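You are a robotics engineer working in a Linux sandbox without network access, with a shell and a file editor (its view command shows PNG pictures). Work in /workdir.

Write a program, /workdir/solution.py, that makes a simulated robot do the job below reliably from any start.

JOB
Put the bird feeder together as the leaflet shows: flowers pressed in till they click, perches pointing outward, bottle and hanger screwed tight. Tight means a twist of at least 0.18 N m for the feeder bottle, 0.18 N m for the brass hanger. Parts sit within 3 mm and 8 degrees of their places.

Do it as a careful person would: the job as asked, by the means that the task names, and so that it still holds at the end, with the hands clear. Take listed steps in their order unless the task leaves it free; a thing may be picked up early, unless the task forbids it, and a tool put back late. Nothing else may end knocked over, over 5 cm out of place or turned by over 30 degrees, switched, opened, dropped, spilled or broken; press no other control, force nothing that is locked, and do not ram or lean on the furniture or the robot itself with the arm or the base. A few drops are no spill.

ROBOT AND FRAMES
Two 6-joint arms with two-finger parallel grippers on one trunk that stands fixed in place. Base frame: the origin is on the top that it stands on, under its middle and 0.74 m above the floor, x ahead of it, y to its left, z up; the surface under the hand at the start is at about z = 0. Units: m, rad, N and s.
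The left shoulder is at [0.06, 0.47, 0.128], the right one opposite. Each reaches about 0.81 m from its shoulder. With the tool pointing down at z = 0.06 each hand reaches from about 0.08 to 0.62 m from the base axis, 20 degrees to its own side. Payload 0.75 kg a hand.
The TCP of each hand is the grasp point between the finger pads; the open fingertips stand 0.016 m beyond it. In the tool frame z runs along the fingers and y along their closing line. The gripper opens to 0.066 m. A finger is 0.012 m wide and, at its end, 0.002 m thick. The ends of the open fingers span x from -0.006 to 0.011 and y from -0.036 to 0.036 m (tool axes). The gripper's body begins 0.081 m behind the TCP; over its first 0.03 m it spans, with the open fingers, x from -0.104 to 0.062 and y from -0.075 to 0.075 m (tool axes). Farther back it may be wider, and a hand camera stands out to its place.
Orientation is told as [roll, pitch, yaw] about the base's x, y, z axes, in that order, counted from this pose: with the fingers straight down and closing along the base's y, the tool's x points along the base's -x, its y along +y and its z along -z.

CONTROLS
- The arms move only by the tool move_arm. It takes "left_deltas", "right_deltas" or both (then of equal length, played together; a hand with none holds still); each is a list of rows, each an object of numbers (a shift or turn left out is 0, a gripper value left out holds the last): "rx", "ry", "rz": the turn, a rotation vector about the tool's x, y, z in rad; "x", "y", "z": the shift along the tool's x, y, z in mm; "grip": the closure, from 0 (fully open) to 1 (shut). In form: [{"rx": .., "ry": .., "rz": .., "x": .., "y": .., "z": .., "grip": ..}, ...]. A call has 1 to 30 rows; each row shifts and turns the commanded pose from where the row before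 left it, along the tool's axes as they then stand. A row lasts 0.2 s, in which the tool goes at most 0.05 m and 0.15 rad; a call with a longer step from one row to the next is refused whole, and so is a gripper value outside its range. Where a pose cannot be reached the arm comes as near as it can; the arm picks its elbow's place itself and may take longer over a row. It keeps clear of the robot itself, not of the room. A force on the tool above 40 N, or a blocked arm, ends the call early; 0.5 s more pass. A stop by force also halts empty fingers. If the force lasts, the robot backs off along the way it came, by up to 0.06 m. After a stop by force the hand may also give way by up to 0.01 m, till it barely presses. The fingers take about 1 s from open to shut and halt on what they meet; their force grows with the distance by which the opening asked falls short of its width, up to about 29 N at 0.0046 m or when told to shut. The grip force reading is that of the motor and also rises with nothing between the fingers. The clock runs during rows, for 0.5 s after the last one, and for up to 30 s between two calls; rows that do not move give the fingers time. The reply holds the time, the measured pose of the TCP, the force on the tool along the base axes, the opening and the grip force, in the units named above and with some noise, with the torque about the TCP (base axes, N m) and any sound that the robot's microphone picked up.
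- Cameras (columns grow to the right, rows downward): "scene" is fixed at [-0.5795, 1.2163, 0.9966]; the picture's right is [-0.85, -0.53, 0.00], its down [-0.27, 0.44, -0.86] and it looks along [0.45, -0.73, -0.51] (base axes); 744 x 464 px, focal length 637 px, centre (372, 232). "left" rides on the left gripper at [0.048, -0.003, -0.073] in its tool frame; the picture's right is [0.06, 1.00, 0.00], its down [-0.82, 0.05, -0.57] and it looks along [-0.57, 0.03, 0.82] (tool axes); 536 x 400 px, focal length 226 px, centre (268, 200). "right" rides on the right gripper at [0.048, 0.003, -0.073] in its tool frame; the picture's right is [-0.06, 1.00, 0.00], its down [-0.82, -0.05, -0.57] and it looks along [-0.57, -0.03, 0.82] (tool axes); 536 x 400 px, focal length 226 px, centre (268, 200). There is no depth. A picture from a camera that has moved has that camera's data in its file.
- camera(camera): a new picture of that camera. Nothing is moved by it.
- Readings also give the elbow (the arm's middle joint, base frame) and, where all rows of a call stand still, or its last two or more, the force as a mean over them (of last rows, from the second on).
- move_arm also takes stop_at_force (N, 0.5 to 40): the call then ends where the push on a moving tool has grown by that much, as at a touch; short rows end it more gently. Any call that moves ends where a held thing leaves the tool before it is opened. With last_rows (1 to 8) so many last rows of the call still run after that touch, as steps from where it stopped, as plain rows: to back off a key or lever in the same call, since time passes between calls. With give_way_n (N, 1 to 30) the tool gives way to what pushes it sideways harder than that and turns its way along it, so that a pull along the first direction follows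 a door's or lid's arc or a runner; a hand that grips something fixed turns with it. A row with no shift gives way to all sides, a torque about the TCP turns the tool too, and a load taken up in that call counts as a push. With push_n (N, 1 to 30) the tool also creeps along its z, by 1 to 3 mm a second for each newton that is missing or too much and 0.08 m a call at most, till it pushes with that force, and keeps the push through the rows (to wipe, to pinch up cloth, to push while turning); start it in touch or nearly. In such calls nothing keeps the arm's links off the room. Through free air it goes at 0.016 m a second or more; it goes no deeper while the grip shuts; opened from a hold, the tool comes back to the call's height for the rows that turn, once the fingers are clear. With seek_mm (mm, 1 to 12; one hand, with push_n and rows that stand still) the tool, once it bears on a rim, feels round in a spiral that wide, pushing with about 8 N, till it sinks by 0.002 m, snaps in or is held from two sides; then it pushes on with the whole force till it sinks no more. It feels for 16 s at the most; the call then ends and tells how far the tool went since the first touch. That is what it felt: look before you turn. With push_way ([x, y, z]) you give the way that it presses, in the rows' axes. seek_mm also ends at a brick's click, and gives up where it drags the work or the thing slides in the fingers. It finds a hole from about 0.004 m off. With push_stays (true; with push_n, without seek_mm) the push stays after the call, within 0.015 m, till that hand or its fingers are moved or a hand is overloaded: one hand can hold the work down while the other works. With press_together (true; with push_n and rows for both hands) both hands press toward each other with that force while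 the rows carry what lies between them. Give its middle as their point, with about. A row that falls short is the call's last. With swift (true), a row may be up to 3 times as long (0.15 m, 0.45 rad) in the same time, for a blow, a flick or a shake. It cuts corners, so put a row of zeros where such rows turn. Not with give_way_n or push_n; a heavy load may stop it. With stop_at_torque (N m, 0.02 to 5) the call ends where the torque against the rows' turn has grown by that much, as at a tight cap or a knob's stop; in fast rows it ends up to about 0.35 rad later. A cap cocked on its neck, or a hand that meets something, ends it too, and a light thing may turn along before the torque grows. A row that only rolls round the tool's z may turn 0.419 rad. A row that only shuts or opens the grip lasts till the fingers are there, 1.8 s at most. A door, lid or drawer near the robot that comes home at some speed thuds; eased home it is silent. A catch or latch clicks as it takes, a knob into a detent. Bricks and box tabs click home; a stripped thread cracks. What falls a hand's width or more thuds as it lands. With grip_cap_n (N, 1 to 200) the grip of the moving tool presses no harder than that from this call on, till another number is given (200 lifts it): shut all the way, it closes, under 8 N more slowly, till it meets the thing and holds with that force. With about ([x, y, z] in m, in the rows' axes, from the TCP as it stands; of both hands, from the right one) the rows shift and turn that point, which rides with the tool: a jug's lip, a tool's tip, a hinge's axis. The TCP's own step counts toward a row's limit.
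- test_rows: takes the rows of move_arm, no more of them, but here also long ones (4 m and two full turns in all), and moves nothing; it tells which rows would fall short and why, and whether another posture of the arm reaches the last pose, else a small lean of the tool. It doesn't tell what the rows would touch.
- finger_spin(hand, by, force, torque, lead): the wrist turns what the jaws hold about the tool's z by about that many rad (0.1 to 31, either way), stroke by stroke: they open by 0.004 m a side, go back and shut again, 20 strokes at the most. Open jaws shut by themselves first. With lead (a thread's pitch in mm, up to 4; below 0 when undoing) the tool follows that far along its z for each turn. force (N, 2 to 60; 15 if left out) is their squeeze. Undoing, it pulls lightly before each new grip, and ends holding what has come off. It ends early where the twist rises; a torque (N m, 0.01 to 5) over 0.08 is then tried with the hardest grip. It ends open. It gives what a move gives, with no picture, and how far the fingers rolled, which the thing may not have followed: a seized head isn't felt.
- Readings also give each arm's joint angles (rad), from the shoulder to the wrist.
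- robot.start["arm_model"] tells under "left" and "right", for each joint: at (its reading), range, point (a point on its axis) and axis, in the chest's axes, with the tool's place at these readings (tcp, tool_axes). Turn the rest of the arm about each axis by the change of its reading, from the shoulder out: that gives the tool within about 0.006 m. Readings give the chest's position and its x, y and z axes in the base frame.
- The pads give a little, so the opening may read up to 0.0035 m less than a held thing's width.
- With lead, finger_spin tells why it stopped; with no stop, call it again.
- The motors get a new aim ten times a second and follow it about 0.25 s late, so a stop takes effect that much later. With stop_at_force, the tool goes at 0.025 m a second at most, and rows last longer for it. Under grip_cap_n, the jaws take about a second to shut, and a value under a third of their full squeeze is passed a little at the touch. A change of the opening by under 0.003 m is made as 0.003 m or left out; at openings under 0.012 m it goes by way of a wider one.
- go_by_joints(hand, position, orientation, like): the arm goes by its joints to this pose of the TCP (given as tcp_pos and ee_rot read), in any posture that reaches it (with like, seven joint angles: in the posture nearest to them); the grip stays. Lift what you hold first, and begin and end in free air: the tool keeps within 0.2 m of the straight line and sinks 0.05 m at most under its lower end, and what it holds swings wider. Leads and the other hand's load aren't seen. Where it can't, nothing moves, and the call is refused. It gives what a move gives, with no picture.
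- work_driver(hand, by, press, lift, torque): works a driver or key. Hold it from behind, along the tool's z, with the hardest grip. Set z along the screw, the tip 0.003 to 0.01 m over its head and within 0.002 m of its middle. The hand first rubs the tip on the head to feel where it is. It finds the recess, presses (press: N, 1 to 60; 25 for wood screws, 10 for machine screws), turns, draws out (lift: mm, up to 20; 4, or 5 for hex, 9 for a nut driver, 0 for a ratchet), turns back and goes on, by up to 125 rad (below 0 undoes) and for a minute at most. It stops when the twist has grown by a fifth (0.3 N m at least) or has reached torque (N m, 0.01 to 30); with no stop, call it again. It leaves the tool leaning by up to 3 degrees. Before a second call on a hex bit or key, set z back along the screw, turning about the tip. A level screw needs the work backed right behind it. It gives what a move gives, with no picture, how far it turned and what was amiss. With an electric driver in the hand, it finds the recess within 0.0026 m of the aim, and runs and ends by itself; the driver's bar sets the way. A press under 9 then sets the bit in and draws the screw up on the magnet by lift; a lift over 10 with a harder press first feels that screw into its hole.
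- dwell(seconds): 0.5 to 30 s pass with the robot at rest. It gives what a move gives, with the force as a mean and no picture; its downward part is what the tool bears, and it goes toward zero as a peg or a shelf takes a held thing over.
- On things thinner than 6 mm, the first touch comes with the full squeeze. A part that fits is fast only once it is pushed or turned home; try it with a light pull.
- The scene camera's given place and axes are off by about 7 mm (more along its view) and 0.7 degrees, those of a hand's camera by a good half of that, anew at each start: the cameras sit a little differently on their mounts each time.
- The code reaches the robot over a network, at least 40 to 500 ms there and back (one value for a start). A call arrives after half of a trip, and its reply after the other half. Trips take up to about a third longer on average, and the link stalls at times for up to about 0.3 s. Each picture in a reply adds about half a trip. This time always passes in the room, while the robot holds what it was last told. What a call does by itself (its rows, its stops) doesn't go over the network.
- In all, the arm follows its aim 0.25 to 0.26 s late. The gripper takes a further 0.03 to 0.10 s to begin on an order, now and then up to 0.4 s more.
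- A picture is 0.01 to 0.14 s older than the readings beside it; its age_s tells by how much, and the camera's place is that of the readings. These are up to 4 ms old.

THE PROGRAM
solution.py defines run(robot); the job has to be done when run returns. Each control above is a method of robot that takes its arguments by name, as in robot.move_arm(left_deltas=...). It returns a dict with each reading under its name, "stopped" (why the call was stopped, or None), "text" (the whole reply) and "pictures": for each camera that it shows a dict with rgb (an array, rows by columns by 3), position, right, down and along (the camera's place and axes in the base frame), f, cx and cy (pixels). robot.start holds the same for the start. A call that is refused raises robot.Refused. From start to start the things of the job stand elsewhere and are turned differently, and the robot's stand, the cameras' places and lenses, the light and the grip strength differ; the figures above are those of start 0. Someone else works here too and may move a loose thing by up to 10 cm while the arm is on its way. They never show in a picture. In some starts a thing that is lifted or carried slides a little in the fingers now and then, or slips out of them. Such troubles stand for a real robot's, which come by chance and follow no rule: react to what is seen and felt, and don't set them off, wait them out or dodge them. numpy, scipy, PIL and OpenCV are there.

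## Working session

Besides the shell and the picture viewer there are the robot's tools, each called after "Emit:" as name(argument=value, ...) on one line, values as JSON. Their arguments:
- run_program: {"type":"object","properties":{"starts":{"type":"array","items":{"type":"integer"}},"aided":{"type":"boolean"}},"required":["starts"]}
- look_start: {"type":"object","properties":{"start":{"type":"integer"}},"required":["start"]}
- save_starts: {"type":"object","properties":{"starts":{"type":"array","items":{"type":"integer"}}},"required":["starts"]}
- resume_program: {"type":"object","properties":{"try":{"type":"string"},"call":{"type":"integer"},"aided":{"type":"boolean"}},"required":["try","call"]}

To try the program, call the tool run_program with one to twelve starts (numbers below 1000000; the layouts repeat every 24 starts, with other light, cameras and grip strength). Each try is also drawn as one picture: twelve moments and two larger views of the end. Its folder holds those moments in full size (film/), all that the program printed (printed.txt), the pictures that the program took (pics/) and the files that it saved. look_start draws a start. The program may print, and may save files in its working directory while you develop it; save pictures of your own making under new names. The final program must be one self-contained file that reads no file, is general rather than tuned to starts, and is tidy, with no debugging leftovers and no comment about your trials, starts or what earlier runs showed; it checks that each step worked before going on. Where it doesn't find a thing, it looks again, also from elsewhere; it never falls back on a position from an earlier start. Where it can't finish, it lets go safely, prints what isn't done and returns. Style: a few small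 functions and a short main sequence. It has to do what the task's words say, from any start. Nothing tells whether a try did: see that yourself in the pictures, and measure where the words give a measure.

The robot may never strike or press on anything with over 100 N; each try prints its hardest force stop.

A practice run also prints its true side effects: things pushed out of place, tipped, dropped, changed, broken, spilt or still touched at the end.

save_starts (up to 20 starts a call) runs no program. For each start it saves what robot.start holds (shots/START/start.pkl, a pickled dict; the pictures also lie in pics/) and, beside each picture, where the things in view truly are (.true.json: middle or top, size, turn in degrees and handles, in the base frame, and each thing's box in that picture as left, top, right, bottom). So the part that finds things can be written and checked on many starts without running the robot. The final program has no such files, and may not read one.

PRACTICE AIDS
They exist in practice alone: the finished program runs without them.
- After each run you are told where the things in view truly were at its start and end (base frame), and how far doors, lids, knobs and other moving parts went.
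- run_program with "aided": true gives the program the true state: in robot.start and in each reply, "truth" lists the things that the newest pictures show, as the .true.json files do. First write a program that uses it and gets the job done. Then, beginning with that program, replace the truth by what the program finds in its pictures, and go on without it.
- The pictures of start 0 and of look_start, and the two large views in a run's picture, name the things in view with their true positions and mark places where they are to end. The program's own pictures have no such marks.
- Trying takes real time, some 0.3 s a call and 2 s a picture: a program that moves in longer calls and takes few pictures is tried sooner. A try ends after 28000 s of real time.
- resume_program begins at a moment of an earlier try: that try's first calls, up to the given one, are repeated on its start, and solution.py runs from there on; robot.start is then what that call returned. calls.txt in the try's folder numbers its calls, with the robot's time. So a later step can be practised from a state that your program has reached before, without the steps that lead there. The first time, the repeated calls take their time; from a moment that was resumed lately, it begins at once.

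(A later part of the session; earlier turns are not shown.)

```bash
cd /workdir && cat src/e_world.py src/f_look.py
```

```text
# ---------------------------------------------------------------- what is on the table

ON_TABLE = (4 * MM, 4 * MM, 1.5 * MM, 2 * DEG, 2 * DEG, 8 * DEG)
STANDING = (6 * MM, 6 * MM, 1 * MM, 0.5 * DEG, 0.5 * DEG, 8 * DEG)
ANYWHERE = (10 * MM, 10 * MM, 10 * MM, 5 * DEG, 5 * DEG, 8 * DEG)
SITE_RADIUS = 0.125                     # the room that the finished feeder needs
POST = lathe((40, 0), (40, 600))
FEET = pose([(0.06, 0.47, 0), (0.06, -0.47, 0)])
ROBOT = [lathe((55, 0), (55, 45))] + copies(
    FEET, lathe((108, 0), (108, 22)), lathe((70, 0), (70, 170)), box((-210, 0), (-75, 75), (0, 75)))
GUARDED = copies(FEET, lathe((90, 0), (90, 170)))       # the arms refuse to come any nearer
WRIST = [box((-22, 22), (-77, 77), (-108, -60)), box((-38, 63), (-22, 22), (-110, -72)),
         apply(pose((-0.097, 0, -0.089), 25 * DEG * Y), box((0, 60), (-27, 27), (-33, 0))),
         lathe((42, -240), (42, -100), n=8)]


@functools.lru_cache(None)
def hand_points(opening_mm):
    """Points on the hand's surface in the tool's axes; the first 16 are the blades' corners."""
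    (blade, root), (blade2, root2) = (finger(side, opening_mm * MM) for side in (1, -1))
    tips = skin([blade, blade2], 4 * MM)
    return np.vstack([blade, blade2, tips[tips[:, 2] > 0],
                      skin([blade, blade2, root, root2], 13 * MM), skin(WRIST, 22 * MM)])


class Relief:
    """The height of everything on the table, on a millimetre grid, widened by a margin."""
    CORNER = np.array([-0.25, -0.85])

    def __init__(self, pieces, margin_mm):
        heights = np.zeros((1700, 1200), np.float32)
        for piece in sorted(pieces, key=lambda piece: piece[:, 2].max()):
            cells = np.round((piece[:, :2] - self.CORNER) / MM).astype(np.int32)
            cv2.fillConvexPoly(heights, cv2.convexHull(cells), float(piece[:, 2].max()))
        size = (2 * margin_mm + 1,) * 2
        self.heights = cv2.dilate(heights, cv2.getStructuringElement(cv2.MORPH_ELLIPSE, size))

    def cells(self, points):
        cells = ((points[..., :2] - self.CORNER) / MM + 0.5).astype(int)
        return cells[..., 1].clip(0, 1699), cells[..., 0].clip(0, 1199)

    def under(self, points):
        return self.heights[self.cells(points)]

    def room(self, points):
        """Level distances of points from the nearest thing."""
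        free = (self.heights == 0).astype(np.uint8)
        return cv2.distanceTransform(free, cv2.DIST_L2, 5)[self.cells(points)] * MM

    def clearance(self, points):
        return (points[..., 2] - self.under(points)).min(-1)

    def arm_clearance(self, arm, q, points):
        """How far the forearm and some points that ride with the tool stay above things.

        The farther a point is from the fingertips, the more headroom it is given.
        """
        elbow, wrist, tool = (arm.base @ T for T in chain(q))
        forearm = np.linspace(elbow[..., :3, 3], wrist[..., :3, 3], 9, axis=-2)[..., 3:, :]
        forearm = np.concatenate([forearm + 0.03 * (side - Z) for side in (X, -X, Y, -Y)], -2)
        riding = apply(tool, points) - np.outer(0.06 * np.maximum(0.01 - points[:, 2], 0), Z)
        return np.minimum(self.clearance(riding), self.clearance(forearm))


class Part:
    """A part's pose, with the support of the edges that gave it (0: a mere guess)."""

    def __init__(self, kind, T, support=0):
        self.kind, self.T, self.support = kind, T, support
        self.votes = 0      # how much the colours in all pictures speak for it

    @property
    def place(self):
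        return apply(self.T, self.kind.centre)

    @property
    def body(self):
        return self.kind.pieces, self.T


def colour_within(picture, kind, T):
    """How well each pixel where a part should show has the part's colour."""
    return picture.colour(kind.colour)[picture.silhouette(kind.pieces, T) > picture.hidden]


def merit(fit, kind):
    """How strongly colour and edges speak for a fit; 0 if they do not."""
    colour = colour_within(fit.picture, kind, fit.T)
    if fit.quality < 0.42 or not len(colour) or colour.mean() < 1 - 0.7 * fit.quality:
        return 0
    return max((colour - 0.4).sum() * fit.quality, 0)


def slide_onto(picture, kind, T, votes):
    """Shift a pose level with the table to where its silhouette collects the most votes."""
    mask = picture.silhouette(kind.pieces, T)
    x, y, w, h = cv2.boundingRect(mask)
    if min(w, h) < 3:
        return 0, T
    slack = int(0.5 * max(w, h))
    window = cv2.getRectSubPix(votes, (w + 2 * slack, h + 2 * slack),
                               (x + (w - 1) / 2, y + (h - 1) / 2))
    scores = cv2.matchTemplate(window, mask[y:y + h, x:x + w].astype(np.float32), cv2.TM_CCORR)
    _, score, _, best = cv2.minMaxLoc(scores)
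    centre = apply(T, kind.centre)
    pixel = picture.project(centre)[0] + best - slack
    return score, pose(picture.on_level(pixel, centre[2]) - centre) @ T


def recognise(picture, kind, place, floors=(0,), spread=ON_TABLE, likely=None):
    """The best fit of a part that lies near a place; a likely pose is given a head start."""
    votes = (2 * picture.colour(kind.colour) - 1) * (picture.hidden == 0)
    guesses = []
    for floor in floors:
        for rest in kind.rests:
            poses = raised(kind.grounded(kind.headings(rest, 48 if kind is DISH else 24), place), floor)
            slid = [slide_onto(picture, kind, T, votes) for T in poses]
            guesses += sorted(slid, key=lambda guess: -guess[0])[:2]
    guesses = [T for score, T in sorted(guesses, key=lambda guess: -guess[0])[:5] if score > 0]
    if likely is not None and norm(apply(likely, kind.centre) - place) < kind.radius:
        guesses.append(likely)
    fits = []
    for T in guesses:
        size = kind.radius * picture.f / picture.project(kind.centre, T)[1]
        fit = Fit(picture, kind, T, spread, max(size / 4, 5))
        fit.merit = merit(fit, kind) * (1.12 if T is likely else 1)
        fits += [fit] if fit.merit else []
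    return max(fits, key=lambda fit: fit.merit, default=None)


def blobs(picture, kind):
    """Places on the table where a patch of a part's colour and rough size shows."""
    mask = ((picture.colour(kind.colour) > 0.5) > picture.hidden).astype(np.uint8)
    mask = cv2.morphologyEx(mask, cv2.MORPH_CLOSE, np.ones((3, 3)))
    n, labels, stats, middles = cv2.connectedComponentsWithStats(mask)
    for label in range(1, n):
        place = picture.on_level(middles[label], 0.015)
        scale = picture.project(place)[1] / picture.f / kind.radius
        if (0.2 < stats[label, cv2.CC_STAT_AREA] * scale ** 2 < 9
                and 0 < place[0] < 0.75 and abs(place[1]) < 0.68):
            brightness = np.median(picture.colour("brightness")[labels == label])
            if kind.brightness[0] < brightness < kind.brightness[1]:
                yield place


def find_holders(pictures):
    """The wooden boards, from a map of the table pieced together from pictures."""
    x, y = np.meshgrid(np.arange(0, 0.65, 0.003), np.arange(-0.65, 0.65, 0.003))
    points = np.dstack([x, y, np.full(x.shape, 0.017)])
    votes = np.zeros(x.shape)
    for picture in pictures:
        pixels = picture.project(points)[0]
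        votes += (sample(picture.colour("wood"), pixels) - 0.4) * (sample(picture.hidden, pixels) == 0)
    wood = cv2.morphologyEx((votes > 0).astype(np.uint8), cv2.MORPH_CLOSE, np.ones((5, 5)))
    n, labels = cv2.connectedComponents(cv2.morphologyEx(wood, cv2.MORPH_OPEN, np.ones((11, 11))))
    for label in range(1, n):
        frame = cv2.minAreaRect(points[labels == label][:, :2].astype(np.float32))
        if 0.07 < min(frame[1]) and max(frame[1]) < 0.25:
            yield np.array([(x, y, z) for x, y in cv2.boxPoints(frame) for z in (0, 0.018)])


def find_leaflet(pictures):
    """The leaflet, which leans back from its lower edge, as a row of boxes."""
    x, y, yaw = np.mgrid[0.35:0.8:0.01, -0.4:0.4:0.02, -0.5:0.51:0.07].reshape(3, -1)
    poses = pose(np.c_[x, y, 0 * x], np.outer(yaw, Z))
    across = np.linspace(-0.2, 0.2, 7)
    sheet = [(0.45 * up, side, 0.89 * up) for up in (0.008, 0.025, 0.06) for side in across]
    beside = [(-gap, side, 0) for gap in (0.008, 0.025) for side in across]
    beside += [(0.45 * up, side, 0.89 * up) for up in (0.008, 0.025, 0.06) for side in (-0.225, 0.225)]
    signs = np.r_[np.ones(len(sheet)), -np.ones(len(beside))]
    votes = np.zeros(len(poses))
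    for picture in pictures:
        paper = (picture.colour("white") - picture.colour("table") + 1) * (picture.hidden == 0)
        paper = paper + picture.hidden - 1
        votes += sample(paper, picture.project(np.array(sheet + beside), poses)[0]) @ signs
    steps = [box((x - 15, 215), (-225, 225), (0, min(2 * x + 30, 280))) for x in range(0, 140, 15)]
    return copies([poses[votes.argmax()]], *steps)


class World:
    """The two arms and all that is known of the table."""
    mishaps = ()

    def __init__(self, robot):
        self.robot = robot
        self.arms = [Arm(robot, "left"), Arm(robot, "right")]
        self.arms[0].other, self.arms[1].other = self.arms[::-1]
        self.holders, self.leaflet = [], []
        self.dish = None
        self.site = None    # where the feeder is to be built
        self.loose = []     # parts on the table or in a hand
        self.fitted = []    # (kind, pose on the dish) of the parts that are in their places
        self.slack = None   # the kind of a fitted part that is not screwed tight yet
        self.setbacks = 0   # in the present step; each one makes the hands look from elsewhere
        self.mishaps = []   # the tool poses at which they came, which plans then avoid

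    def feeder(self):
        """The parts that are on the dish."""
        return [Part(kind, self.dish.T @ T) for kind, T in self.fitted]

    def relief(self, margin_mm, *leave_out, post=True):
        parts = list(self.loose)
        if self.dish and self.dish not in leave_out:
            parts += [self.dish] + self.feeder()
        pieces = ROBOT + GUARDED + [POST] * post + self.holders + self.leaflet
        for part in parts:
            if part not in leave_out:
                pieces += copies([part.T], *part.kind.pieces)
        return Relief(pieces, margin_mm)

    def lacks(self, kind):
        """How many parts of a kind the feeder still lacks."""
        return kind.count - [fitted for fitted, _ in self.fitted].count(kind)

    def see_dish(self, picture):
        """Fit the dish and what is on it where it is thought to be, or else wherever it shows."""
        def refined(T):
            level = pose(T[:3, 3] * (1, 1, 0), np.arctan2(T[1, 0], T[0, 0]) * Z)
            reach = 24 if picture.eye[2, 3] < 0.16 else 12
            return Fit(picture, DISH, level, STANDING, reach, riders=self.fitted)

        picture = picture.without([part.body for part in self.loose])
        turns = [0] if self.lacks(BOTTLE) else np.arange(-30, 46, 15) * DEG   # screwing may turn it
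        fits = [refined(self.dish.T @ turned(Z, turn)) for turn in turns if self.dish]
        if all(fit.quality < 0.35 for fit in fits):
            rough = [recognise(picture, DISH, place, spread=ANYWHERE) for place in blobs(picture, DISH)]
            fits += [refined(fit.T @ quarter) if self.dish else fit
                     for fit in rough if fit for quarter in turned(Z, around(4))]
        fits = [fit for fit in fits if fit.quality > 0.3 and fit.support > 60]
        return max(fits, key=lambda fit: fit.support, default=None)

    def track(self, picture, part):
        """Check a loose part against a picture: True if seen, False if gone, None if unclear."""
        kind = part.kind
        pixels, depth = picture.project(kind.skin, part.T)
        if depth.min() < 0.02 or picture.shows(pixels).mean() < 0.45:
            return None
        fit = Fit(picture, kind, part.T, ON_TABLE, max(0.007 * picture.f / depth.mean(), 5))
        if merit(fit, kind):
            if fit.support > 0.7 * part.support:
                part.T, part.support = fit.T, fit.support
            return True
        return False if colour_within(picture, kind, part.T).mean() < 0.45 else None

    def search(self, picture, kind, likely):
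        """Fits of the parts of a kind that show in a picture and are not known yet."""
        known = self.loose + self.feeder() + ([self.dish] if kind is BOTTLE else [])
        if kind in (FLOWER, HANGER):    # these may lie inside the seal
            known = [part for part in known if part.kind is not SEAL]
        fixed = ROBOT + [POST] + self.leaflet
        picture = picture.without([part.body for part in known] + [(fixed, UPRIGHT)])
        relief = Relief(self.holders + copies([self.dish.T], DISH.pieces[0]), 5)
        for place in blobs(picture, kind):
            floors = {0, float(relief.under(place))}
            for _ in range(kind.count):
                fit = recognise(picture, kind, place, floors, likely=likely)
                if not fit or fit.support < 15:
                    break
                yield fit
                picture = picture.without([(kind.pieces, fit.T)])

    def update(self, pictures, sought=None):
        """Bring the loose parts up to date with some pictures; gives the newly found ones."""
        held = [arm.held.part for arm in self.arms if arm.held]
        for picture in pictures:
            self.loose = [part for part in self.loose
                          if part in held or self.track(picture, part) is not False]
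        known = list(self.loose)
        for kind in filter(self.lacks, LOOSE):
            # From above, a perch looks the same upside down, so its known pose is preferred.
            likely = sought.T if sought and sought.kind is kind is PERCH else None
            fits = [fit for picture in pictures for fit in self.search(picture, kind, likely)]
            found = [Part(kind, fit.T, fit.support) for fit in sorted(fits, key=lambda fit: -fit.merit)]
            parts = [part for part in self.loose if part.kind is kind]
            for picture, part in itertools.product(pictures, parts + found):
                colour = colour_within(picture, kind, part.T)
                part.votes += (colour - 0.4).sum() / (len(colour) + 200)
            for new in found:
                rivals = [part for part in parts + found if norm(part.place - new.place) < kind.radius]
                if not any(part in parts or 0.65 * part.votes > abs(new.votes) for part in rivals):
                    parts.append(new)
            parts.sort(key=lambda part: (part not in held, -part.votes))
            self.loose = [part for part in self.loose if part.kind is not kind]
            self.loose += parts[:self.lacks(kind)]
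        return [part for part in self.loose if part not in known]

    def renew(self, picture, part):
        """Forget a loose part and find it afresh in a picture; None if it does not show."""
        self.loose = [other for other in self.loose if other is not part]
        found = [new for new in self.update([picture], part) if new.kind is part.kind]
        return min(found, key=lambda new: norm(new.place - part.place), default=None)


# ---------------------------------------------------------------- moving about and looking

SWEEP_SHIFTS = (0, 0.04, -0.04, 0.02)


def riding_points(arm):
    """Points on the hand and on what it holds, in the tool's axes."""
    points = hand_points(round(arm.opening / MM))
    if arm.held:
        points = np.vstack([points, apply(arm.held.T, arm.held.part.kind.skin)])
    return points


def route(arm, relief, goal):
    """Joint path to a pose: up, across as low as is clear, and down."""
    start, points, routes = arm.tool, riding_points(arm), []
    for level in min(start[2, 3], goal[2, 3]) + np.arange(0, 0.4, 0.02):
        legs = []
        for T in (start, goal):
            rise = max(level - T[2, 3], 0)
            lifts = np.linspace(0, rise, int(rise / 0.025 + 1.99))
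            q = arm.inverse(pose(np.outer(lifts, Z)) @ T)[0]
            legs.append(q.clip(LOWEST + arm.offset - 0.03, HIGHEST + arm.offset + 0.03))
        n = int(np.abs(legs[1][-1] - legs[0][-1]).max() / 0.03) + 2
        across = np.linspace(legs[0][-1], legs[1][-1], n)
        clearance = relief.arm_clearance(arm, across, points).min()
        pace = 3 if arm.held else 4
        routes.append((min(clearance, 0.02), -level,
                       np.vstack([legs[0][1:], across[pace:-1:pace], legs[1][::-1]])))
        if clearance > 0.02:
            break
    return max(routes, key=lambda route: route[:2])[2]


def travel(world, arm, goal):
    """Take a hand to a pose in free air; an idle other hand in its way goes home first."""
    other = arm.other
    if not other.held and other.miss(other.home) > 0.05:
        go(world, other, other.home)
    go(world, arm, goal)


def go(world, arm, goal):
    relief = world.relief(10, arm.held and arm.held.part, post=False)
    for lift in (0.01, 0.03, 0.03):
        if not arm.aim_known or (arm.played > 250 and not arm.held):
            arm.jump(arm.inverse(raised(arm.tool, lift))[0])
        arm.trim *= 0.5
        path = route(arm, relief, goal)
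        if arm.follow(path) and arm.miss(arm.forward(path[-1])) < 0.02:
            return
        arm.aim_known = False
    raise Setback(f"the {arm.name} arm is blocked on its way")


def viewpoints(world, arm, point, distance, headroom):
    """Free tool poses from which a point shows ahead of the fingers, with their joint angles."""
    leans = pose(turn=[(0, 0, 0)] + [(lean * np.cos(a), lean * np.sin(a), 0)
                                     for lean in (15 * DEG, 30 * DEG, 45 * DEG) for a in around(8)])
    turns = (leans[:, None] @ turned(Z, around(16)) @ DOWN).reshape(-1, 4, 4)
    sight = np.array([-np.sin(16 * DEG), 0, np.cos(16 * DEG)])
    poses = pose(point) @ turns @ pose(-arm.mount[:3, 3] - distance * sight)
    q, room = arm.inverse(poses)
    slant = np.arccos(np.clip(-turns[:, 2, :3] @ sight, -1, 1))
    free = (room > 0.1) & (slant < 45 * DEG) & (np.abs(q[:, 3]) < 1.3)
    free[free] = world.relief(20).arm_clearance(arm, q[free], hand_points(66)) > headroom
    return poses[free], q[free], slant[free]


def look_at(world, point, distance, nth=0, arms=None):
    """A picture of a point, from the best place or from the nth of some other good ones."""
    choices = []
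    for farther in (0, 0.05, 0.12):
        for arm in arms or [arm for arm in world.arms if not arm.held]:
            for T, q, slant in zip(*viewpoints(world, arm, point, distance + farther, 0.03)):
                choices.append((3 * slant + 0.15 * np.abs(q - arm.q).sum() + 20 * farther, arm, T))
    if not choices:
        raise Setback("there is no place to look from")
    choices.sort(key=lambda choice: choice[0])
    _, arm, T = choices[(11 * nth + 7 * world.setbacks) % len(choices)]
    arm.grip(WIDEST)
    travel(world, arm, T)
    return arm.picture()


def sweep(world, shift=0.0):
    """Pictures of the whole table from above."""
    pictures = []
    for arm in world.arms:
        arm.grip(WIDEST)
        side = np.sign(arm.base[1, 3]) * (0.25 + shift)
        for x, pitch in ((0.06, 0), (0.19, 0), (0.32, 0), (0.4, 8), (0.42, 24)):
            travel(world, arm, pose((x + shift, side, 0.31), -pitch * DEG * Y) @ DOWN)
            pictures.append(arm.picture())
    return pictures


def calibrate(world, pictures):
    """Find joint offsets and camera mounts that make pictures agree on the dish; gives those."""
    def assume(x):
        for arm, values in zip(world.arms, x[:24].reshape(2, 12)):
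            arm.offset, arm.mount = values[:6], arm.given_mount @ pose(values[6:9], values[9:])
        world.dish.T = pose(x[24:27], x[27] * Z)

    def errors(x, sightings):
        assume(x)
        rows = []
        for arm, reading, seen, weights in sightings:
            miss = inv(arm.forward(reading + arm.offset) @ arm.mount @ seen) @ world.dish.T
            row = weights @ np.r_[miss[:3, 3], rotvec(miss)]
            rows.append(row / (1 + row @ row / 25) ** 0.25)
        return np.concatenate(rows + [x / usual])

    usual = np.r_[([0.012, 0.008, 0.008, 0.05, 0.015, 0.07] + [0.003] * 3 + [0.005] * 3) * 2,
                  10, 10, 0.0005, 100]
    blur = np.diag([0.15 * MM] * 3 + [0.0015] * 3) ** 2
    x = np.r_[np.zeros(24), world.dish.T[:3, 3], np.arctan2(*world.dish.T[1::-1, 0])]
    for reach in (24, 12, 8):
        sightings = []
        for picture in pictures:
            fit = Fit(picture, DISH, world.dish.T, ANYWHERE, reach, world.dish.T)
            if fit.quality > 0.45 and fit.support > 80:
                doubt = 0.3 * inv(fit.information + np.eye(6)) + blur
                sightings.append((picture.arm, picture.reading, picture.view @ fit.T,
                                  np.linalg.cholesky(inv(doubt)).T))
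        x = least_squares(errors, x, args=(sightings,), x_scale=0.01, max_nfev=15).x
        assume(x)
        for picture in pictures:
            picture.place()
    fits = [Fit(picture, DISH, world.dish.T, ANYWHERE, 8, world.dish.T) for picture in pictures]
    return [fit.picture for fit in fits
            if fit.quality > 0.45 and norm((fit.T - world.dish.T)[:3, 3]) < 4 * MM]


def dish_views(world, arm, n):
    """Pictures of the dish from postures that differ as much as they can."""
    poses, q, _ = map(np.concatenate, zip(*[
        viewpoints(world, arm, world.dish.place, distance, 0.08) for distance in (0.2, 0.25, 0.3)]))
    chosen = [np.argmin(norm(q - np.median(q, axis=0), axis=1))]
    while len(chosen) < n:
        chosen.append(norm((q[:, None] - q[chosen]) * (2, 1, 1, 1, 1.5, 0.5), axis=2).min(1).argmax())
    for i in sorted(chosen, key=lambda i: q[i, 5]):
        travel(world, arm, poses[i])
        yield arm.picture()


def survey(world):
    """Find the dish, calibrate both arms on it, and find all else."""
    world.dish = None
    pictures = sweep(world, SWEEP_SHIFTS[world.setbacks % len(SWEEP_SHIFTS)])
    fits = list(filter(None, [world.see_dish(picture) for picture in pictures]))
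    if not fits:
        raise Setback("the dish is not to be seen")
    world.dish = Part(DISH, max(fits, key=lambda fit: fit.support).T)
    world.leaflet = find_leaflet(pictures)
    calibrate(world, pictures)
    views = [view for arm in world.arms for view in dish_views(world, arm, 7)]
    if len(set(views) - set(calibrate(world, pictures + views))) > 2:
        raise Setback("the pictures do not agree on where the dish is")
    world.leaflet = find_leaflet(pictures + views)
    world.holders = list(find_holders(pictures + views))
    world.update(pictures + views)


def find_dish(world):
    """Look for the dish where it was last seen, then from farther off, then everywhere."""
    def pictures():
        for nth, distance in enumerate((0.22, 0.3, 0.3)):
            yield look_at(world, world.dish.place, distance, nth)
        yield from sweep(world)

    for picture in pictures():
        if fit := world.see_dish(picture):
            world.dish.T = fit.T
            return picture
    raise Setback("the dish is not to be seen")


def inspect(world, part):
    """Find a loose part anew from close by; None if it is no longer near its place."""
    for nth, farther in enumerate((0, 0.12, 0)):
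        place = part.place
        picture = look_at(world, place, 0.13 + 1.5 * part.kind.radius + farther, nth)
        part = world.renew(picture, part) or part
        if part in world.loose and not farther and norm(part.place - place) < 0.04:
            break
    return part if part in world.loose else None


def find(world, kind):
    """The loose part of a kind to take next, just seen from close by.

    Parts next to the dish come first, then those that lie awkwardly, while most seats are free.
    """
    for shift in SWEEP_SHIFTS:
        for _ in range(kind.count + 1):
            parts = [part for part in world.loose if part.kind is kind]
            if parts:
                part = min(parts, key=lambda part: (
                    norm(part.place - world.dish.place) > SITE_RADIUS,
                    min(effort(world, part, part.T[None]).min(), 9) - 2 * (tilt(part.T) > 1)))
                if part := inspect(world, part):
                    return part
        find_dish(world)
        world.update(sweep(world, shift))
    raise Trouble(f"no {kind.name} is to be found")
```

```bash
cd /workdir && cat src/g_plan.py src/h_handle.py
```

```text
# ---------------------------------------------------------------- planning

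BACKED_OFF = pose(-0.04 * Z)            # the hand comes and leaves along its fingers
SIGHT = np.array([-0.47, 0, 0.88])      # from the camera to the fingertips, in the tool's axes
REGRASP = 3.0                           # the cost of putting a part down on its way


def effort(world, part, poses):
    """How awkward it is to hold a part at some poses, by [pose, spin, arm, grasp]."""
    choices = part.kind.grasps
    tools = (poses[:, None] @ part.kind.spins)[:, :, None] @ np.array([g.T for g in choices])
    i, s, k = np.nonzero((tilt(tools) > 118 * DEG) & (np.abs(tools[..., 2, 1]) < 0.45))
    costs, tools = np.full(tools.shape[:2] + (2, len(choices)), np.inf), tools[i, s, k]
    openings = np.array([round(grasp.opening / MM) for grasp in choices])[k]
    basic = (np.array([grasp.cost for grasp in choices])[k] + (np.pi - tilt(tools)) ** 2
             + np.arccos(np.clip(-tools[:, 2, :3] @ SIGHT, -1, 1)) ** 2 + 6 * tools[:, 2, 1] ** 2)
    for T in world.mishaps:
        basic += 3 * ((norm((tools - T)[:, :3, 3], axis=1) < 0.07) & (norm(tools - T, axis=(1, 2)) < 0.6))
    tight, loose = world.relief(2, part), world.relief(7, part)
    for (j, arm), opening in itertools.product(enumerate(world.arms), set(openings)):
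        for n in np.array_split(np.flatnonzero(openings == opening), len(tools) // 400 + 1):
            q, room = arm.inverse(np.array([tools[n], tools[n] @ BACKED_OFF, raised(tools[n], 0.03)]))
            within = room.min(0) > 0.04
            n, q, room = n[within], q[:2, within], room.min(0)[within]
            if len(n):
                hits, cramped = (relief.arm_clearance(arm, q, hand_points(opening)).min(0) < -1.5 * MM
                                 for relief in (tight, loose))
                cost = basic[n] + ramp(room, 0.35, 0) + 1.5 * cramped + 0.2 * q[0, :, 3] ** 2
                costs[i[n], s[n], j, k[n]] = np.where(hits, np.inf, cost)
    return costs


def table_grid(step):
    x, y = np.mgrid[0.1:0.5:step, -0.5:0.51:step].reshape(2, -1)
    return np.c_[x, y, 0 * x]


def reaches(world, places):
    """Level distances of places from the two shoulders."""
    return np.array([norm((places - arm.base[:3, 3])[..., :2], axis=-1) for arm in world.arms])


def put_downs(world, part, stands):
    """Poses on free spots all over the table."""
    kind, grid, poses = part.kind, table_grid(0.015), []
    grid = grid[reaches(world, grid).min(0) < 0.52]
    room = np.minimum(world.relief(0, part).room(grid), norm(grid - world.site, axis=1) - SITE_RADIUS)
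    for stand in stands:
        footing = norm(((kind.corners - kind.centre) @ stand[:3, :3].T)[:, :2], axis=1).max()
        spots = grid[room >= min(footing + 0.025, np.sort(room)[-60])]
        chosen = [spots[norm(spots - part.place, axis=1).argmin()]]
        while len(chosen) < 24:
            chosen.append(spots[norm(spots[:, None] - chosen, axis=2).min(1).argmax()])
        poses += [kind.grounded(kind.headings(stand, 12), spot) for spot in chosen]
    return np.concatenate(poses)


def plan(world, part, goals, fitting, regrasp):
    """The next move that brings a part toward one of some goal poses.

    Gives the arm, the grasp, the pose to bring it to and the number of that goal, or None
    where the part first has to be put down and gripped anew, at the cost `regrasp`.
    """
    def carrying(poses):
        return 1.5 * norm(poses[:, :3, 3] - part.place, axis=1)[:, None, None, None]

    kind = part.kind
    takes = effort(world, part, part.T[None])[0]
    take = takes.min(0)
    unfit = [0 if grasp.fits or not fitting else np.inf for grasp in kind.grasps]
    poses, costs = goals, 2 * effort(world, part, goals) + unfit + carrying(goals)
    if take.min() < np.inf and (take + costs).min() > take.min() + costs.min() + regrasp:
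        stops = put_downs(world, part, kind.stands)
        there, again = (effort(world, part, T) + carrying(T) for T in (stops, kind.settled(stops)))
        onward = costs.min((0, 1))
        for _ in range(2):
            through = there + regrasp + (again + onward).min((1, 2, 3), keepdims=True)
            onward = np.minimum(onward, through.min((0, 1)))
        poses, costs = np.concatenate([goals, stops]), np.concatenate([costs, through])
    if (take + costs).min() == np.inf:
        raise Blocked(f"there is no way to move the {kind.name}")
    i, s, j, k = np.unravel_index((take + costs).argmin(), costs.shape)
    part.T = part.T @ kind.spins[takes[:, j, k].argmin()]
    return world.arms[j], kind.grasps[k], poses[i] @ kind.spins[s], i if i < len(goals) else None


def choose_site(world):
    """A place where both arms can work on the feeder, and the parts that lie in the way."""
    sites = table_grid(0.01)
    sites = sites[sites[:, 0] > 0.195]
    far = reaches(world, sites)
    room = Relief(ROBOT + world.holders + world.leaflet, 0).room(sites)
    cost = (100 * np.maximum(far.min(0) - 0.49, 0) + 30 * np.maximum(far.max(0) - 0.515, 0)
            + 300 * np.maximum(0.105 - room, 0) + 10 * np.maximum(0.23 - sites[:, 0], 0))
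    overlaps = np.array([norm((sites[:, None] - apply(part.T, part.kind.skin))[..., :2], axis=-1)
                         .min(1) < SITE_RADIUS for part in world.loose]).reshape(-1, len(sites))
    best = np.argmin(cost + overlaps.sum(0))
    return sites[best], [part for part, overlap in zip(world.loose, overlaps[:, best]) if overlap]


# ---------------------------------------------------------------- picking and placing

SLID = (0.7 * MM, 1.5 * MM, 3 * MM, 0.5 * DEG, 0.5 * DEG, 3 * DEG)
SWUNG = (3 * MM, 1.5 * MM, 3 * MM, 2 * DEG, 10 * DEG, 3 * DEG)


class Held:
    """A part in a hand, with its pose in the tool's axes and the opening at which it is held."""

    def __init__(self, part, T, width):
        self.part, self.T, self.width = part, T, width
        self.origin, self.seen = part.T, True


def pick(world, arm, part, grasp):
    """Grip a part on the table, after a last look at it."""
    arm.grip(grasp.opening)
    travel(world, arm, part.T @ grasp.T @ BACKED_OFF)
    planned, picture = part.place, arm.picture()
    fit = Fit(picture, part.kind, part.T, ON_TABLE, 18)
    if not merit(fit, part.kind) or norm(apply(fit.T, part.kind.centre) - planned) > 0.012:
        world.renew(picture, part)
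        raise Setback(f"the {part.kind.name} is not where it was")
    part.T = fit.T
    goal = part.T @ grasp.T
    if arm.glide(goal @ pose(-0.016 * Z), 0.008):
        arm.settle(goal @ pose(-0.016 * Z), 1.5 * MM, 2 * MM, 3)
    if arm.aim_known and arm.glide(goal, 0.005):
        arm.settle(goal, 2 * MM, 1.2 * MM, 2)
    in_hand = inv(arm.tool) @ part.T
    in_hand[1, 3] -= (in_hand @ grasp.T)[1, 3]
    if arm.aim_known and arm.miss(goal) < 0.007:
        arm.grip(0, part.kind.squeeze)
    say('pick', part.kind.name, arm.name, 'miss', (inv(goal) @ arm.tool)[:3, 3] * 1000, 'q', round(fit.quality, 2), 'open', arm.opening, arm.reply[arm.name + '_grasp_force'])
    if not -0.004 < arm.opening - grasp.width < 0.003:
        release(arm, grasp.opening)
        raise Setback(f"the {part.kind.name} was not gripped as meant")
    arm.held = Held(part, in_hand, arm.opening)
    lift_off(world, arm)


def lift_off(world, arm):
    """Lift the held part. If it lies against something, it is first drawn away from that."""
    shifts = pose(np.vstack([np.zeros(3), 0.012 * turned(Z, around(16))[:, :3, 0]]))
    points = apply(shifts @ arm.tool, riding_points(arm))
    close = (world.relief(8, arm.held.part).under(points) > points[..., 2].clip(0) + 0.004).sum(1)
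    say('close', close[0], close.min())
    if close[0] > 3 * close.min() + 6:
        arm.glide(raised(shifts[close.argmin()] @ arm.tool, 0.002), 0.003)
        arm.held.origin = shifts[close.argmin()] @ arm.held.origin
    arm.glide(raised(arm.tool, 0.015), 0.005)


def release(arm, opening=None):
    """Open the fingers and draw them back."""
    arm.held = None
    arm.grip(opening or min(arm.opening + 2 * GAP, WIDEST))
    arm.glide(arm.tool @ BACKED_OFF)


def see_held(arm):
    """A picture, from which the held part's pose in the fingers is renewed."""
    held, picture = arm.held, arm.picture()
    kind = held.part.kind
    slid, swung = (Fit(picture, kind, picture.tool @ held.T, spread, 18, picture.tool @ pose(PAD))
                   for spread in (SLID, SWUNG))
    fit = swung if swung.support > 1.13 * slid.support else slid
    change = inv(pose(PAD)) @ inv(picture.tool) @ fit.T @ inv(held.T) @ pose(PAD)
    say('held', kind.name, change[:3, 3] * 1000, rotvec(change) / DEG, 'q', round(fit.quality, 2), round(slid.support), round(swung.support), 'open', arm.opening)
    held.seen = fit.quality > 0.27
    if held.seen:
        held.T = inv(picture.tool) @ fit.T
    held.part.T = picture.tool @ held.T
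    return picture


def put_down(world, arm, T):
    """Stand the held part on the table at a pose."""
    part = arm.held.part
    travel(world, arm, raised(T, 0.02) @ inv(arm.held.T))
    see_held(arm)
    arm.glide(raised(T, 0.008) @ inv(arm.held.T), 0.006)
    arm.glide(raised(T, -0.002) @ inv(arm.held.T), 0.003)
    say('put', (inv(T) @ arm.tool @ arm.held.T)[:3, 3] * 1000, arm.reply[arm.name + '_ft_force'])
    part.T = T
    release(arm)


def drag(world, part):
    """Draw a part that cannot be gripped toward open ground, under the closed fingertips."""
    ways = turned(Z, around(16))[:, :3, 0]
    room = world.relief(0, part).room(part.place + np.multiply.outer((0.02, 0.04, 0.06), ways))
    spot = np.r_[part.place[:2], world.relief(2).under(part.place)]
    touch = Part(SPOT, None)
    costs = (effort(world, touch, pose([spot])) + effort(world, touch, pose(spot + 0.06 * ways))
             - 60 * np.minimum(room, 0.05).sum(0)[:, None, None, None])
    if costs.min() < np.inf:
        i, s, j, k = np.unravel_index(costs.argmin(), costs.shape)
        arm = world.arms[j]
        arm.grip(0)
        travel(world, arm, pose(spot + 0.012 * Z) @ SPOT.spins[s] @ SPOT.grasps[k].T)
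        arm.sink(spot[2] + 0.01)
        path = arm.inverse(pose(np.linspace(0, 0.06, 9)[1:, None] * ways[i] - 0.003 * Z) @ arm.tool)[0]
        arm.play(arm.aims(path))
        arm.glide(raised(arm.tool, 0.03))
        say('dragged', part.kind.name, spot * 1000, ways[i], arm.name)


def take(world, part, goals, fitting, moves=0):
    """Pick a part up for its next move toward some goals; gives what plan() does, less the grasp."""
    try:
        if sum(norm(T[:3, 3] - part.place) < 0.07 for T in world.mishaps) > 3:
            world.mishaps = []
            raise Blocked(f"the {part.kind.name} cannot be gripped where it lies")
        arm, grasp, T, goal = plan(world, part, goals, fitting, REGRASP * (1 + moves / 2))
    except Blocked:
        if part is not world.dish:
            drag(world, part)
        raise
    say('plan', part.kind.name, part.place * 1000, round(tilt(part.T) / DEG), arm.name, 'tilts', round(180 - tilt(part.T @ grasp.T) / DEG), round(180 - tilt(T @ grasp.T) / DEG), goal, T[:3, 3] * 1000)
    pick(world, arm, part, grasp)
    return arm, T, goal


def watch_dish(world, picture):
    """Renew the dish's pose from a picture that must show it."""
    fit = world.see_dish(picture)
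    if not fit:
        raise Setback("the dish is not where it was")
    say('dish', (inv(world.dish.T) @ fit.T)[:3, 3] * 1000, rotvec(inv(world.dish.T) @ fit.T) / DEG, round(fit.quality, 2), round(fit.support))
    world.dish.T = fit.T


def line_up(world, arm, seat, height, aside=0.0):
    """Hold the part at a height over its seat, after a look from a little higher and aside."""
    def goal():
        return world.dish.T @ raised(seat, height) @ inv(arm.held.T)

    for _ in range(3):
        toward_camera = goal()[:3, 0] * (1, 1, 0)
        travel(world, arm, pose(0.006 * Z - aside * toward_camera / norm(toward_camera)) @ goal())
        watch_dish(world, see_held(arm))
        if not arm.held.seen:
            break
        if arm.miss(goal()) < 0.015 + aside:
            arm.glide(goal(), 0.004 + aside / 8)
            arm.settle(goal(), 0.7 * MM)
            say('lined', (inv(goal() @ arm.held.T) @ arm.tool @ arm.held.T)[:3, 3] * 1000)
            return
    raise Setback(f"the {arm.held.part.kind.name} could not be lined up")
```

```bash
cd /workdir && cat src/i_fit.py src/j_job.py; cat mk.sh dev/wrap.py dev/pr.py
```

```text
# ---------------------------------------------------------------- putting parts on the dish

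NEAR_BY = pose(MM * np.array([(0, 0, 0), (0, 0, 0), (1.2, 0, 0), (-0.6, 1, 0), (-0.6, -1, 0)]))
PITCH = {BOTTLE: 3 * MM, HANGER: 1.25 * MM}
STARTED = {BOTTLE: 7 * MM, HANGER: 4 * MM}      # how far from its seat it is after its first turn
CLUTCH = {BOTTLE: 20, HANGER: 200}              # a squeeze that slips before the thread strips
STROKE = 2.8            # the wrist rolls between plus and minus this angle
TIGHT = 0.32            # the twist to reach: 0.18 N m, the wrist's own friction and a margin
SEATED = (1.5 * MM, 1.5 * MM, 4 * MM, 2 * DEG, 2 * DEG, 4 * DEG)


def lower(world, arm, seat, inside=np.inf):
    """Let the held part sink toward its seat; gives the height over it at which it is held up.

    It is stirred where that is more than `inside`.
    """
    for radius in (0, 4 * MM, 6 * MM):
        if radius:
            arm.stir(radius)
        height = arm.sink((arm.tool @ arm.held.T - world.dish.T @ seat)[2, 3])
        say('lower', (inv(world.dish.T @ seat) @ arm.tool @ arm.held.T)[:3, 3] * 1000, arm.reply[arm.name + '_ft_force'], radius)
        if height < inside or not arm.aim_known:
            break
    return height


def height_over(world, arm, seat):
    """How far a picture shows the held part to be above its seat."""
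    if dish := world.see_dish(see_held(arm)):
        world.dish.T = dish.T
    off = inv(world.dish.T @ seat) @ arm.held.part.T
    say('over', off[:3, 3] * 1000, rotvec(off) / DEG)
    if not arm.held.seen:
        raise Setback(f"the {arm.held.part.kind.name} has turned in the fingers")
    return off[2, 3]


def press_in(world, arm, seat):
    """Press the held flower into its port till it clicks."""
    arm.heard = ""
    for near in NEAR_BY:
        line_up(world, arm, seat @ near, 0.014)
        if lower(world, arm, seat, 6 * MM) < 7.5 * MM or "snap" in arm.heard:
            for force in (16, 24, 30):
                if "snap" not in arm.heard:
                    arm.bear(force)
                    say('bear', force, (inv(world.dish.T @ seat) @ arm.tool @ arm.held.T)[:3, 3] * 1000, arm.reply[arm.name + '_ft_force'])
            arm.bear(0)
            if "snap" in arm.heard:
                return
        arm.glide(raised(arm.tool, 0.012))
    raise Setback("the flower does not click in")


def set_in(world, arm, seat, rim, enough, aside=0.0):
    """Set the held part into or over its mate, whose rim it meets at a height above its seat."""
    for near in NEAR_BY:
        line_up(world, arm, seat @ near, rim + 0.005, aside)
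        if lower(world, arm, seat, max(enough, 6 * MM)) < rim - 0.005:
            arm.bear(0)
            if height_over(world, arm, seat) < enough:
                return
        arm.glide(raised(world.dish.T @ seat, rim + 0.008) @ inv(arm.held.T), 0.006)
    raise Setback(f"the {arm.held.part.kind.name} does not go down to its seat")


def start_thread(world, arm, seat, aside=0.0):
    """Set the held part on its thread and give it a first turn about its own axis."""
    kind = arm.held.part.kind
    seat = raised(seat, -STARTED[kind])
    seat = seat @ turned(Z, arm.inverse(world.dish.T @ seat @ inv(arm.held.T))[0][5] + STROKE)
    for near in NEAR_BY:
        line_up(world, arm, seat @ near, 0.015, aside)
        if tilt(arm.tool) < 172 * DEG:
            break
        lower(world, arm, seat)
        arm.bear(8)
        part, start, before = arm.tool @ arm.held.T, arm.aim, arm.tool[2, 3]
        st(arm, 'borne')
        turns = turned(Z, -np.linspace(0, STROKE - arm.aim[5], 41)[1:])
        aims = start + arm.inverse(part @ turns @ inv(arm.held.T))[0] - arm.q
        arm.play(aims)
        st(arm, 'first turn')
        sunk, twist = before - arm.tool[2, 3], arm.twist
        if twist < 0.2 and (height_over(world, arm, seat) < 0.008 or sunk > 0.6 * PITCH[kind]):
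            arm.bear(0)
            return
        arm.play([*aims[::-1], start])
        arm.glide(raised(arm.tool, 0.012), 0.003)
    raise Setback(f"the thread of the {kind.name} does not take")


def over_axis(world, arm, height):
    """The upright tool pose at a height on the feeder's axis, with the wrist rolled as it is."""
    q = arm.inverse(world.dish.T @ pose(height * Z) @ DOWN)[0]
    return arm.forward(np.r_[q[:5], np.clip(arm.q[5], -STROKE, STROKE)])


def regrip(world, arm, kind, height):
    """Centre the open hand on the feeder's axis, roll the wrist back and grip."""
    watch_dish(world, arm.picture())
    goal = over_axis(world, arm, height)
    if arm.miss(goal) > 0.012:
        arm.settle(raised(goal, (arm.tool - goal)[2, 3]), tries=3)
    arm.glide(goal, 0.008)
    arm.settle(goal, tries=3)
    say('regrip miss', (inv(goal) @ arm.tool)[:3, 3] * 1000)
    arm.roll(-STROKE)
    arm.grip(0, CLUTCH[kind])
    st(arm, 'regripped')
    if not arm.aim_known or abs(arm.opening - kind.grasps[0].width) > 0.005:
        raise Setback(f"the {kind.name} was not gripped as meant")


def stroke(arm):
    """Turn the gripped part forward while bearing down on it; False once it resists."""
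    arm.bear(10)
    for angle in np.linspace(arm.aim[5], STROKE - 0.3, 6)[1:]:
        arm.roll(angle)
        st(arm, 'stroke')
        if arm.twist > 0.17:
            return False
    return True


def tighten(arm):
    """Turn on by small steps, pressing the dish to the table; True once the twist is reached."""
    for step in range(6):
        if arm.twist > TIGHT:
            break
        if step == 2:
            arm.bear(14)
        arm.roll(min(arm.aim[5] + (TIGHT + 0.08 - arm.twist) * (0.07 + 0.03 * step), 2.9))
        st(arm, 'tighten')
    return arm.twist > TIGHT


def screw_tight(world, kind, seat):
    """Screw the last part down to its seat, stroke by stroke, and tighten it."""
    def height():
        return (world.fitted[-1][1] @ grasp.T)[2, 3]

    grasp = kind.grasps[0]
    arm = min(world.arms, key=lambda arm: norm(world.dish.place - arm.base[:3, 3])
              + 0.05 * arm.miss(over_axis(world, arm, height())))
    arm.grip(grasp.opening)
    travel(world, arm, over_axis(world, arm, height() + 0.04))
    try:
        for _ in range(12):
            regrip(world, arm, kind, height())
            free = stroke(arm)
            left = (world.fitted[-1][1] - seat)[2, 3] - 0.85 * PITCH[kind]
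            world.fitted[-1] = kind, raised(seat, max(left, 0) * free)
            tight = not free and tighten(arm)
            arm.bear(0)
            if tight:
                return
            arm.grip(grasp.opening)
    finally:
        release(arm, grasp.opening)
    raise Trouble(f"the {kind.name} does not get tight")


def in_place(world, picture, kind, seat):
    """Whether a picture shows a fitted part on its seat; None if it does not tell."""
    dish = world.see_dish(picture)
    if not dish:
        return None
    world.dish.T, T = dish.T, dish.T @ seat
    picture = picture.without([part.body for part in world.feeder()
                               if kind is PERCH and part.kind in (BOTTLE, MOAT)])
    fit = Fit(picture, kind, T, SEATED, 8, T)
    colour = colour_within(picture, kind, T)
    say('in place', kind.name, (inv(T) @ fit.T)[:3, 3] * 1000, rotvec(inv(T) @ fit.T) / DEG, round(fit.quality, 2), round(fit.support), 'colour', len(colour) and colour.mean().round(2), 'dish', round(dish.quality, 2))
    if fit.quality > 0.35 and fit.support > 15:
        return bool(norm((fit.T - T)[:3, 3]) < 4 * MM)
    return False if len(colour) > 50 and colour.mean() < 0.25 else None


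def review(world, picture, fitted):
    """Count some fitted parts as loose again if pictures from several sides speak against them."""
    for entry in fitted:
        kind, seat = entry
        verdicts = [in_place(world, picture, kind, seat)]
        for nth in range(3):
            if not any(verdicts):
                view = look_at(world, apply(world.dish.T @ seat, kind.centre), 0.2, nth)
                verdicts.append(in_place(world, view, kind, seat))
        if not any(verdicts) and verdicts.count(False) >= 2:
            world.fitted = [other for other in world.fitted if other is not entry]
            world.loose.append(Part(kind, world.dish.T @ seat))
            raise Setback(f"a {kind.name} did not stay in its place")


def check_perches(world):
    """The perches only rest in their sockets, so they are looked at again after other work."""
    review(world, find_dish(world), [entry for entry in world.fitted if entry[0] is PERCH])


# ---------------------------------------------------------------- the job

SEATS = {       # in the leaflet's order; threaded parts as they sit after their first turn
    FLOWER: raised(PORTS, 26.5 * MM),
    PERCH: SOCKETS @ pose((0.6 * MM, 0, 10.7 * MM)),
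    SEAL: pose([25 * MM * Z]),
    BOTTLE: pose([(32.5 * MM + STARTED[BOTTLE]) * Z]),
    MOAT: pose([158.8 * MM * Z]),
    HANGER: pose((180 * MM + STARTED[HANGER]) * Z, np.outer(around(12), Z)),
}
FASTEN = {
    FLOWER: press_in,
    PERCH: functools.partial(set_in, rim=0.014, enough=0.004),
    SEAL: functools.partial(set_in, rim=0.019, enough=0.01),
    BOTTLE: start_thread,
    MOAT: functools.partial(set_in, rim=0.031, enough=0.008, aside=0.042),
    HANGER: functools.partial(start_thread, aside=0.03),
}


def move(world, part, goals):
    """Move a part on the table toward one of some poses."""
    arm, T, _ = take(world, part, goals, False)
    put_down(world, arm, T)


def put_aside(world, part):
    if part := inspect(world, part):
        move(world, part, put_downs(world, part, [part.T]))


def position_dish(world):
    """Bring the dish to where both arms can work on it, clearing that place first."""
    for _ in range(10):
        world.site, in_the_way = choose_site(world)
        say('site', world.site * 1000, [p.kind.name for p in in_the_way])
        if in_the_way:
            put_aside(world, in_the_way[0])
            continue
        world.update([find_dish(world)])
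        if norm((world.dish.place - world.site)[:2]) < 0.01:
            return
        move(world, world.dish, pose(world.site) @ turned(Z, around(12)))
    raise Setback("the dish could not be brought within reach")


def fetch(world, kind):
    """Take a part of a kind in a grip that serves to fit it; gives the arm and the seat."""
    taken = [T[:3, 3] for fitted, T in world.fitted if fitted is kind]
    seats = np.array([T for T in SEATS[kind] if all(norm(T[:3, 3] - place) > 0.01 for place in taken)])
    for moves in range(6):
        part = find(world, kind)
        arm, T, goal = take(world, part, world.dish.T @ seats, True, moves)
        if goal is not None:
            return arm, inv(world.dish.T) @ T
        put_down(world, arm, T)
    raise Setback(f"the {kind.name} could not be got into the right grip")


def mount(world, kind):
    """Add one part of a kind to the feeder."""
    place = world.dish.place
    astray = norm((place - world.site)[:2]) > 0.025 or reaches(world, place).min() > 0.502
    if astray and world.lacks(BOTTLE):
        position_dish(world)
    arm, seat = fetch(world, kind)
    FASTEN[kind](world, arm, seat)
    part = arm.held.part
    if kind is HANGER:
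        seat = seat @ turned(Z, np.arctan2(*(inv(world.dish.T @ seat) @ part.T)[1::-1, 0]))
    release(arm)
    world.loose.remove(part)
    world.fitted.append((kind, seat))
    review(world, arm.picture(), world.fitted[-1:])


def free_hands(world):
    """Put what is held back where it was taken from."""
    for arm in world.arms:
        if arm.held:
            put_down(world, arm, arm.held.origin)


def recover(world):
    """Free the hands, and find the dish and any part that has got lost."""
    free_hands(world)
    picture = find_dish(world)
    world.loose = [part for part in world.loose if part.support]
    world.update([picture])
    if len(world.loose) < sum(map(world.lacks, LOOSE)):
        world.update(sweep(world))


def persist(world, step, *args):
    """Do a step, with some more tries after setbacks."""
    world.mishaps = []
    for world.setbacks in range(10):
        try:
            if world.setbacks and step is not survey:
                recover(world)
            return step(world, *args)
        except Setback as setback:
            print("Setback:", setback)
            say('SETBACK', setback)
            world.mishaps += [arm.tool for arm in world.arms if arm.miss(arm.home) > 0.05]
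    raise Trouble("there were too many setbacks")


def assemble(world):
    """Add the parts in the leaflet's order, going back for any that has come off."""
    for _ in range(20):
        kind = next(filter(world.lacks, SEATS), None)
        if not kind:
            return
        checkpoint(kind.name + str(kind.count - world.lacks(kind)), world)
        persist(world, mount, kind)
        if kind in PITCH:
            world.slack = kind
            persist(world, screw_tight, kind, raised(world.fitted[-1][1], -STARTED[kind]))
            world.slack = None
        if kind in (PERCH, BOTTLE, HANGER) and not world.lacks(kind):
            persist(world, check_perches)
    raise Trouble("parts keep coming off")


def withdraw(world):
    """Let go safely and take both hands clear."""
    for _ in range(3):
        try:
            free_hands(world)
            for arm in sorted(world.arms, key=lambda arm: arm.miss(arm.home), reverse=True):
                go(world, arm, arm.home)
            return
        except (Trouble, world.robot.Refused) as trouble:
            print("While withdrawing:", trouble)


def run(robot):
    world = World(robot)
    try:
        for arm in world.arms:
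            arm.jump(arm.inverse(arm.home)[0])
        persist(world, survey)
        persist(world, position_dish)
        assemble(world)
        print("The feeder is put together.")
    except (Trouble, robot.Refused) as trouble:
        undone = [f"{world.lacks(kind)} x {kind.name} not fitted" for kind in SEATS if world.lacks(kind)]
        undone += [f"{world.slack.name} not tight"] if world.slack else []
        print(f"Stopped, as {trouble}: {', '.join(undone) or 'the last check is not done'}.")
        say('TROUBLE', trouble)
    withdraw(world)
#!/bin/bash
# mk.sh [probe...]: solution.py = sources + development wrapper
cd /workdir; cat src/*.py dev/wrap.py "$@" > solution.py; python -m py_compile solution.py


# ================= development wrapper =================
import pickle as _pk, time as _time, traceback as _tb
np.set_printoptions(precision=2, suppress=True, linewidth=250)
_OUT = open('out.txt', 'w'); _LOG = []
def say(*a): print('#%d' % (len(_LOG) + _BASE[0]), *a, file=_OUT, flush=True)
class _Rec:
    def __init__(s, r): s._r = r; s.start = r.start; s.Refused = r.Refused; s.t = r.start['t']
    def __getattr__(s, n):
        f = getattr(s._r, n)
        def g(**k):
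            try: d = f(**k)
            except s.Refused as e:
                _LOG.append((n, k, 'refused: %s' % e)); say('REFUSED', n, e); raise
            _LOG.append((n, k, d)); s.t = d.get('t', s.t)
            for l in d.get('text', '').split('\n'):
                if n != 'camera' and not l.startswith(('t:', 'left_', 'right_', 'chest', 'left joints', 'right joints', 'stops so far', 'stopped')): say('   TEXT', n, l)
            if d.get('stopped'): say('STOP', n, d['stopped'])
            return d
        return g
def _dump(robot):
    def pack(d):
        if not isinstance(d, dict) or not d.get('pictures'): return d
        return {**d, 'pictures': {k: {**p, 'rgb': cv2.imencode('.png', np.ascontiguousarray(p['rgb']))[1]} for k, p in d['pictures'].items()}}
    _pk.dump((pack(robot.start), [(n, k, pack(d)) for n, k, d in _LOG]), open('rec.pkl', 'wb')); _pk.dump((_BASE[0], _FITS), open('fits.pkl', 'wb'))
class _Pick(_pk.Pickler):
    def persistent_id(s, o):
        if isinstance(o, _Rec): return ('robot',)
        if isinstance(o, Kind): return ('g', o.name.upper())
        if isinstance(o, type) and globals().get(o.__name__) is o: return ('g', o.__name__)
def checkpoint(name, *state):
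    _Pick(open('ck_%s.pkl' % name, 'wb')).dump((len(_LOG) + _BASE[0], state)); say('CHECKPOINT', name, len(_LOG) + _BASE[0])
_BASE = [0]
def restore(robot, path):
    u = _pk.Unpickler(open('/workdir/runs/' + path, 'rb')); u.persistent_load = lambda p: robot if p[0] == 'robot' else globals()[p[1]]
    _BASE[0], state = u.load(); return state
_FITS = []
_pi, _fi = Picture.__init__, Fit.__init__
def _pinit(s, *a): _pi(s, *a); s.number = len(_LOG) + _BASE[0]
def _finit(s, picture, kind, *a, **k):
    _fi(s, picture, kind, *a, **k)
    if s.quality > .3: _FITS.append((picture.number, kind.name, np.float32(picture.view @ s.T), s.quality, s.support))
Picture.__init__, Fit.__init__ = _pinit, _finit
_run = globals().get('run')
def run(robot):
    r = _Rec(robot); t0 = _time.process_time()
    try: globals().get('probe', _run)(r)
    except Exception: say(_tb.format_exc()); print(_tb.format_exc()[-600:])
    finally:
        _dump(robot); print('calls', len(_LOG), 'pics', sum(c[0] == 'camera' for c in _LOG), 't', r.t, 'cpu', round(_time.process_time() - t0), 'MB', __import__('resource').getrusage(0).ru_maxrss // 1000)
def side_view(w, arm, point, dist=0.10, lean=58):
    from scipy.spatial import cKDTree
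    o = w.arms[arm is w.arms[0]]; e, wr, t = (o.base @ T for T in chain(o.q))
    tree = cKDTree(np.vstack([apply(t, hand_points(66)), np.linspace(e[:3,3], wr[:3,3], 20)])); d = point - arm.base[:3, 3]; c = []; rel = w.relief(10)
    for off in np.arange(-1.2, 1.21, .15):
        for dd in (dist, dist + .03, dist + .06):
            T = pose(point, (np.arctan2(d[1], d[0]) + off) * Z) @ turned(Y, -lean * DEG) @ DOWN @ pose(-dd * Z); far = T @ pose(-.1 * Z)
            gap = min(tree.query(apply(U, hand_points(66)))[0].min() for U in (T, far))
            if min(arm.inverse(T)[1], arm.inverse(far)[1]) > .05 and gap > .03 and rel.arm_clearance(arm, arm.inverse(T)[0], hand_points(66)) > .01: c.append((dd - min(gap, .06) * .5, T, far))
    _, T, far = min(c, key=lambda x: x[0]); arm.grip(WIDEST); go(w, arm, far); arm.glide(T); return arm.picture()
def st(arm, tag):
    say(tag, arm.tool[:3, 3] * 1000, 'q5', round(arm.reading[5], 3), 'F', arm.reply[arm.name + '_ft_force'], 'twist', round(arm.twist, 3), 'open', arm.opening, arm.reply[arm.name + '_grasp_force'], 'brace', arm.reply[arm.other.name + '_ft_force'])
RESUME = open('/workdir/dev/resume.txt').read().strip()
def probe(robot):
    if robot.start['t'] < 1: return _run(robot)
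    world, = restore(robot, RESUME)
    for arm in world.arms: arm.robot = robot
    try:
        assemble(world)
        print("The feeder is put together.")
    except (Trouble, robot.Refused) as trouble:
        say('TROUBLE', trouble)
    withdraw(world)
```

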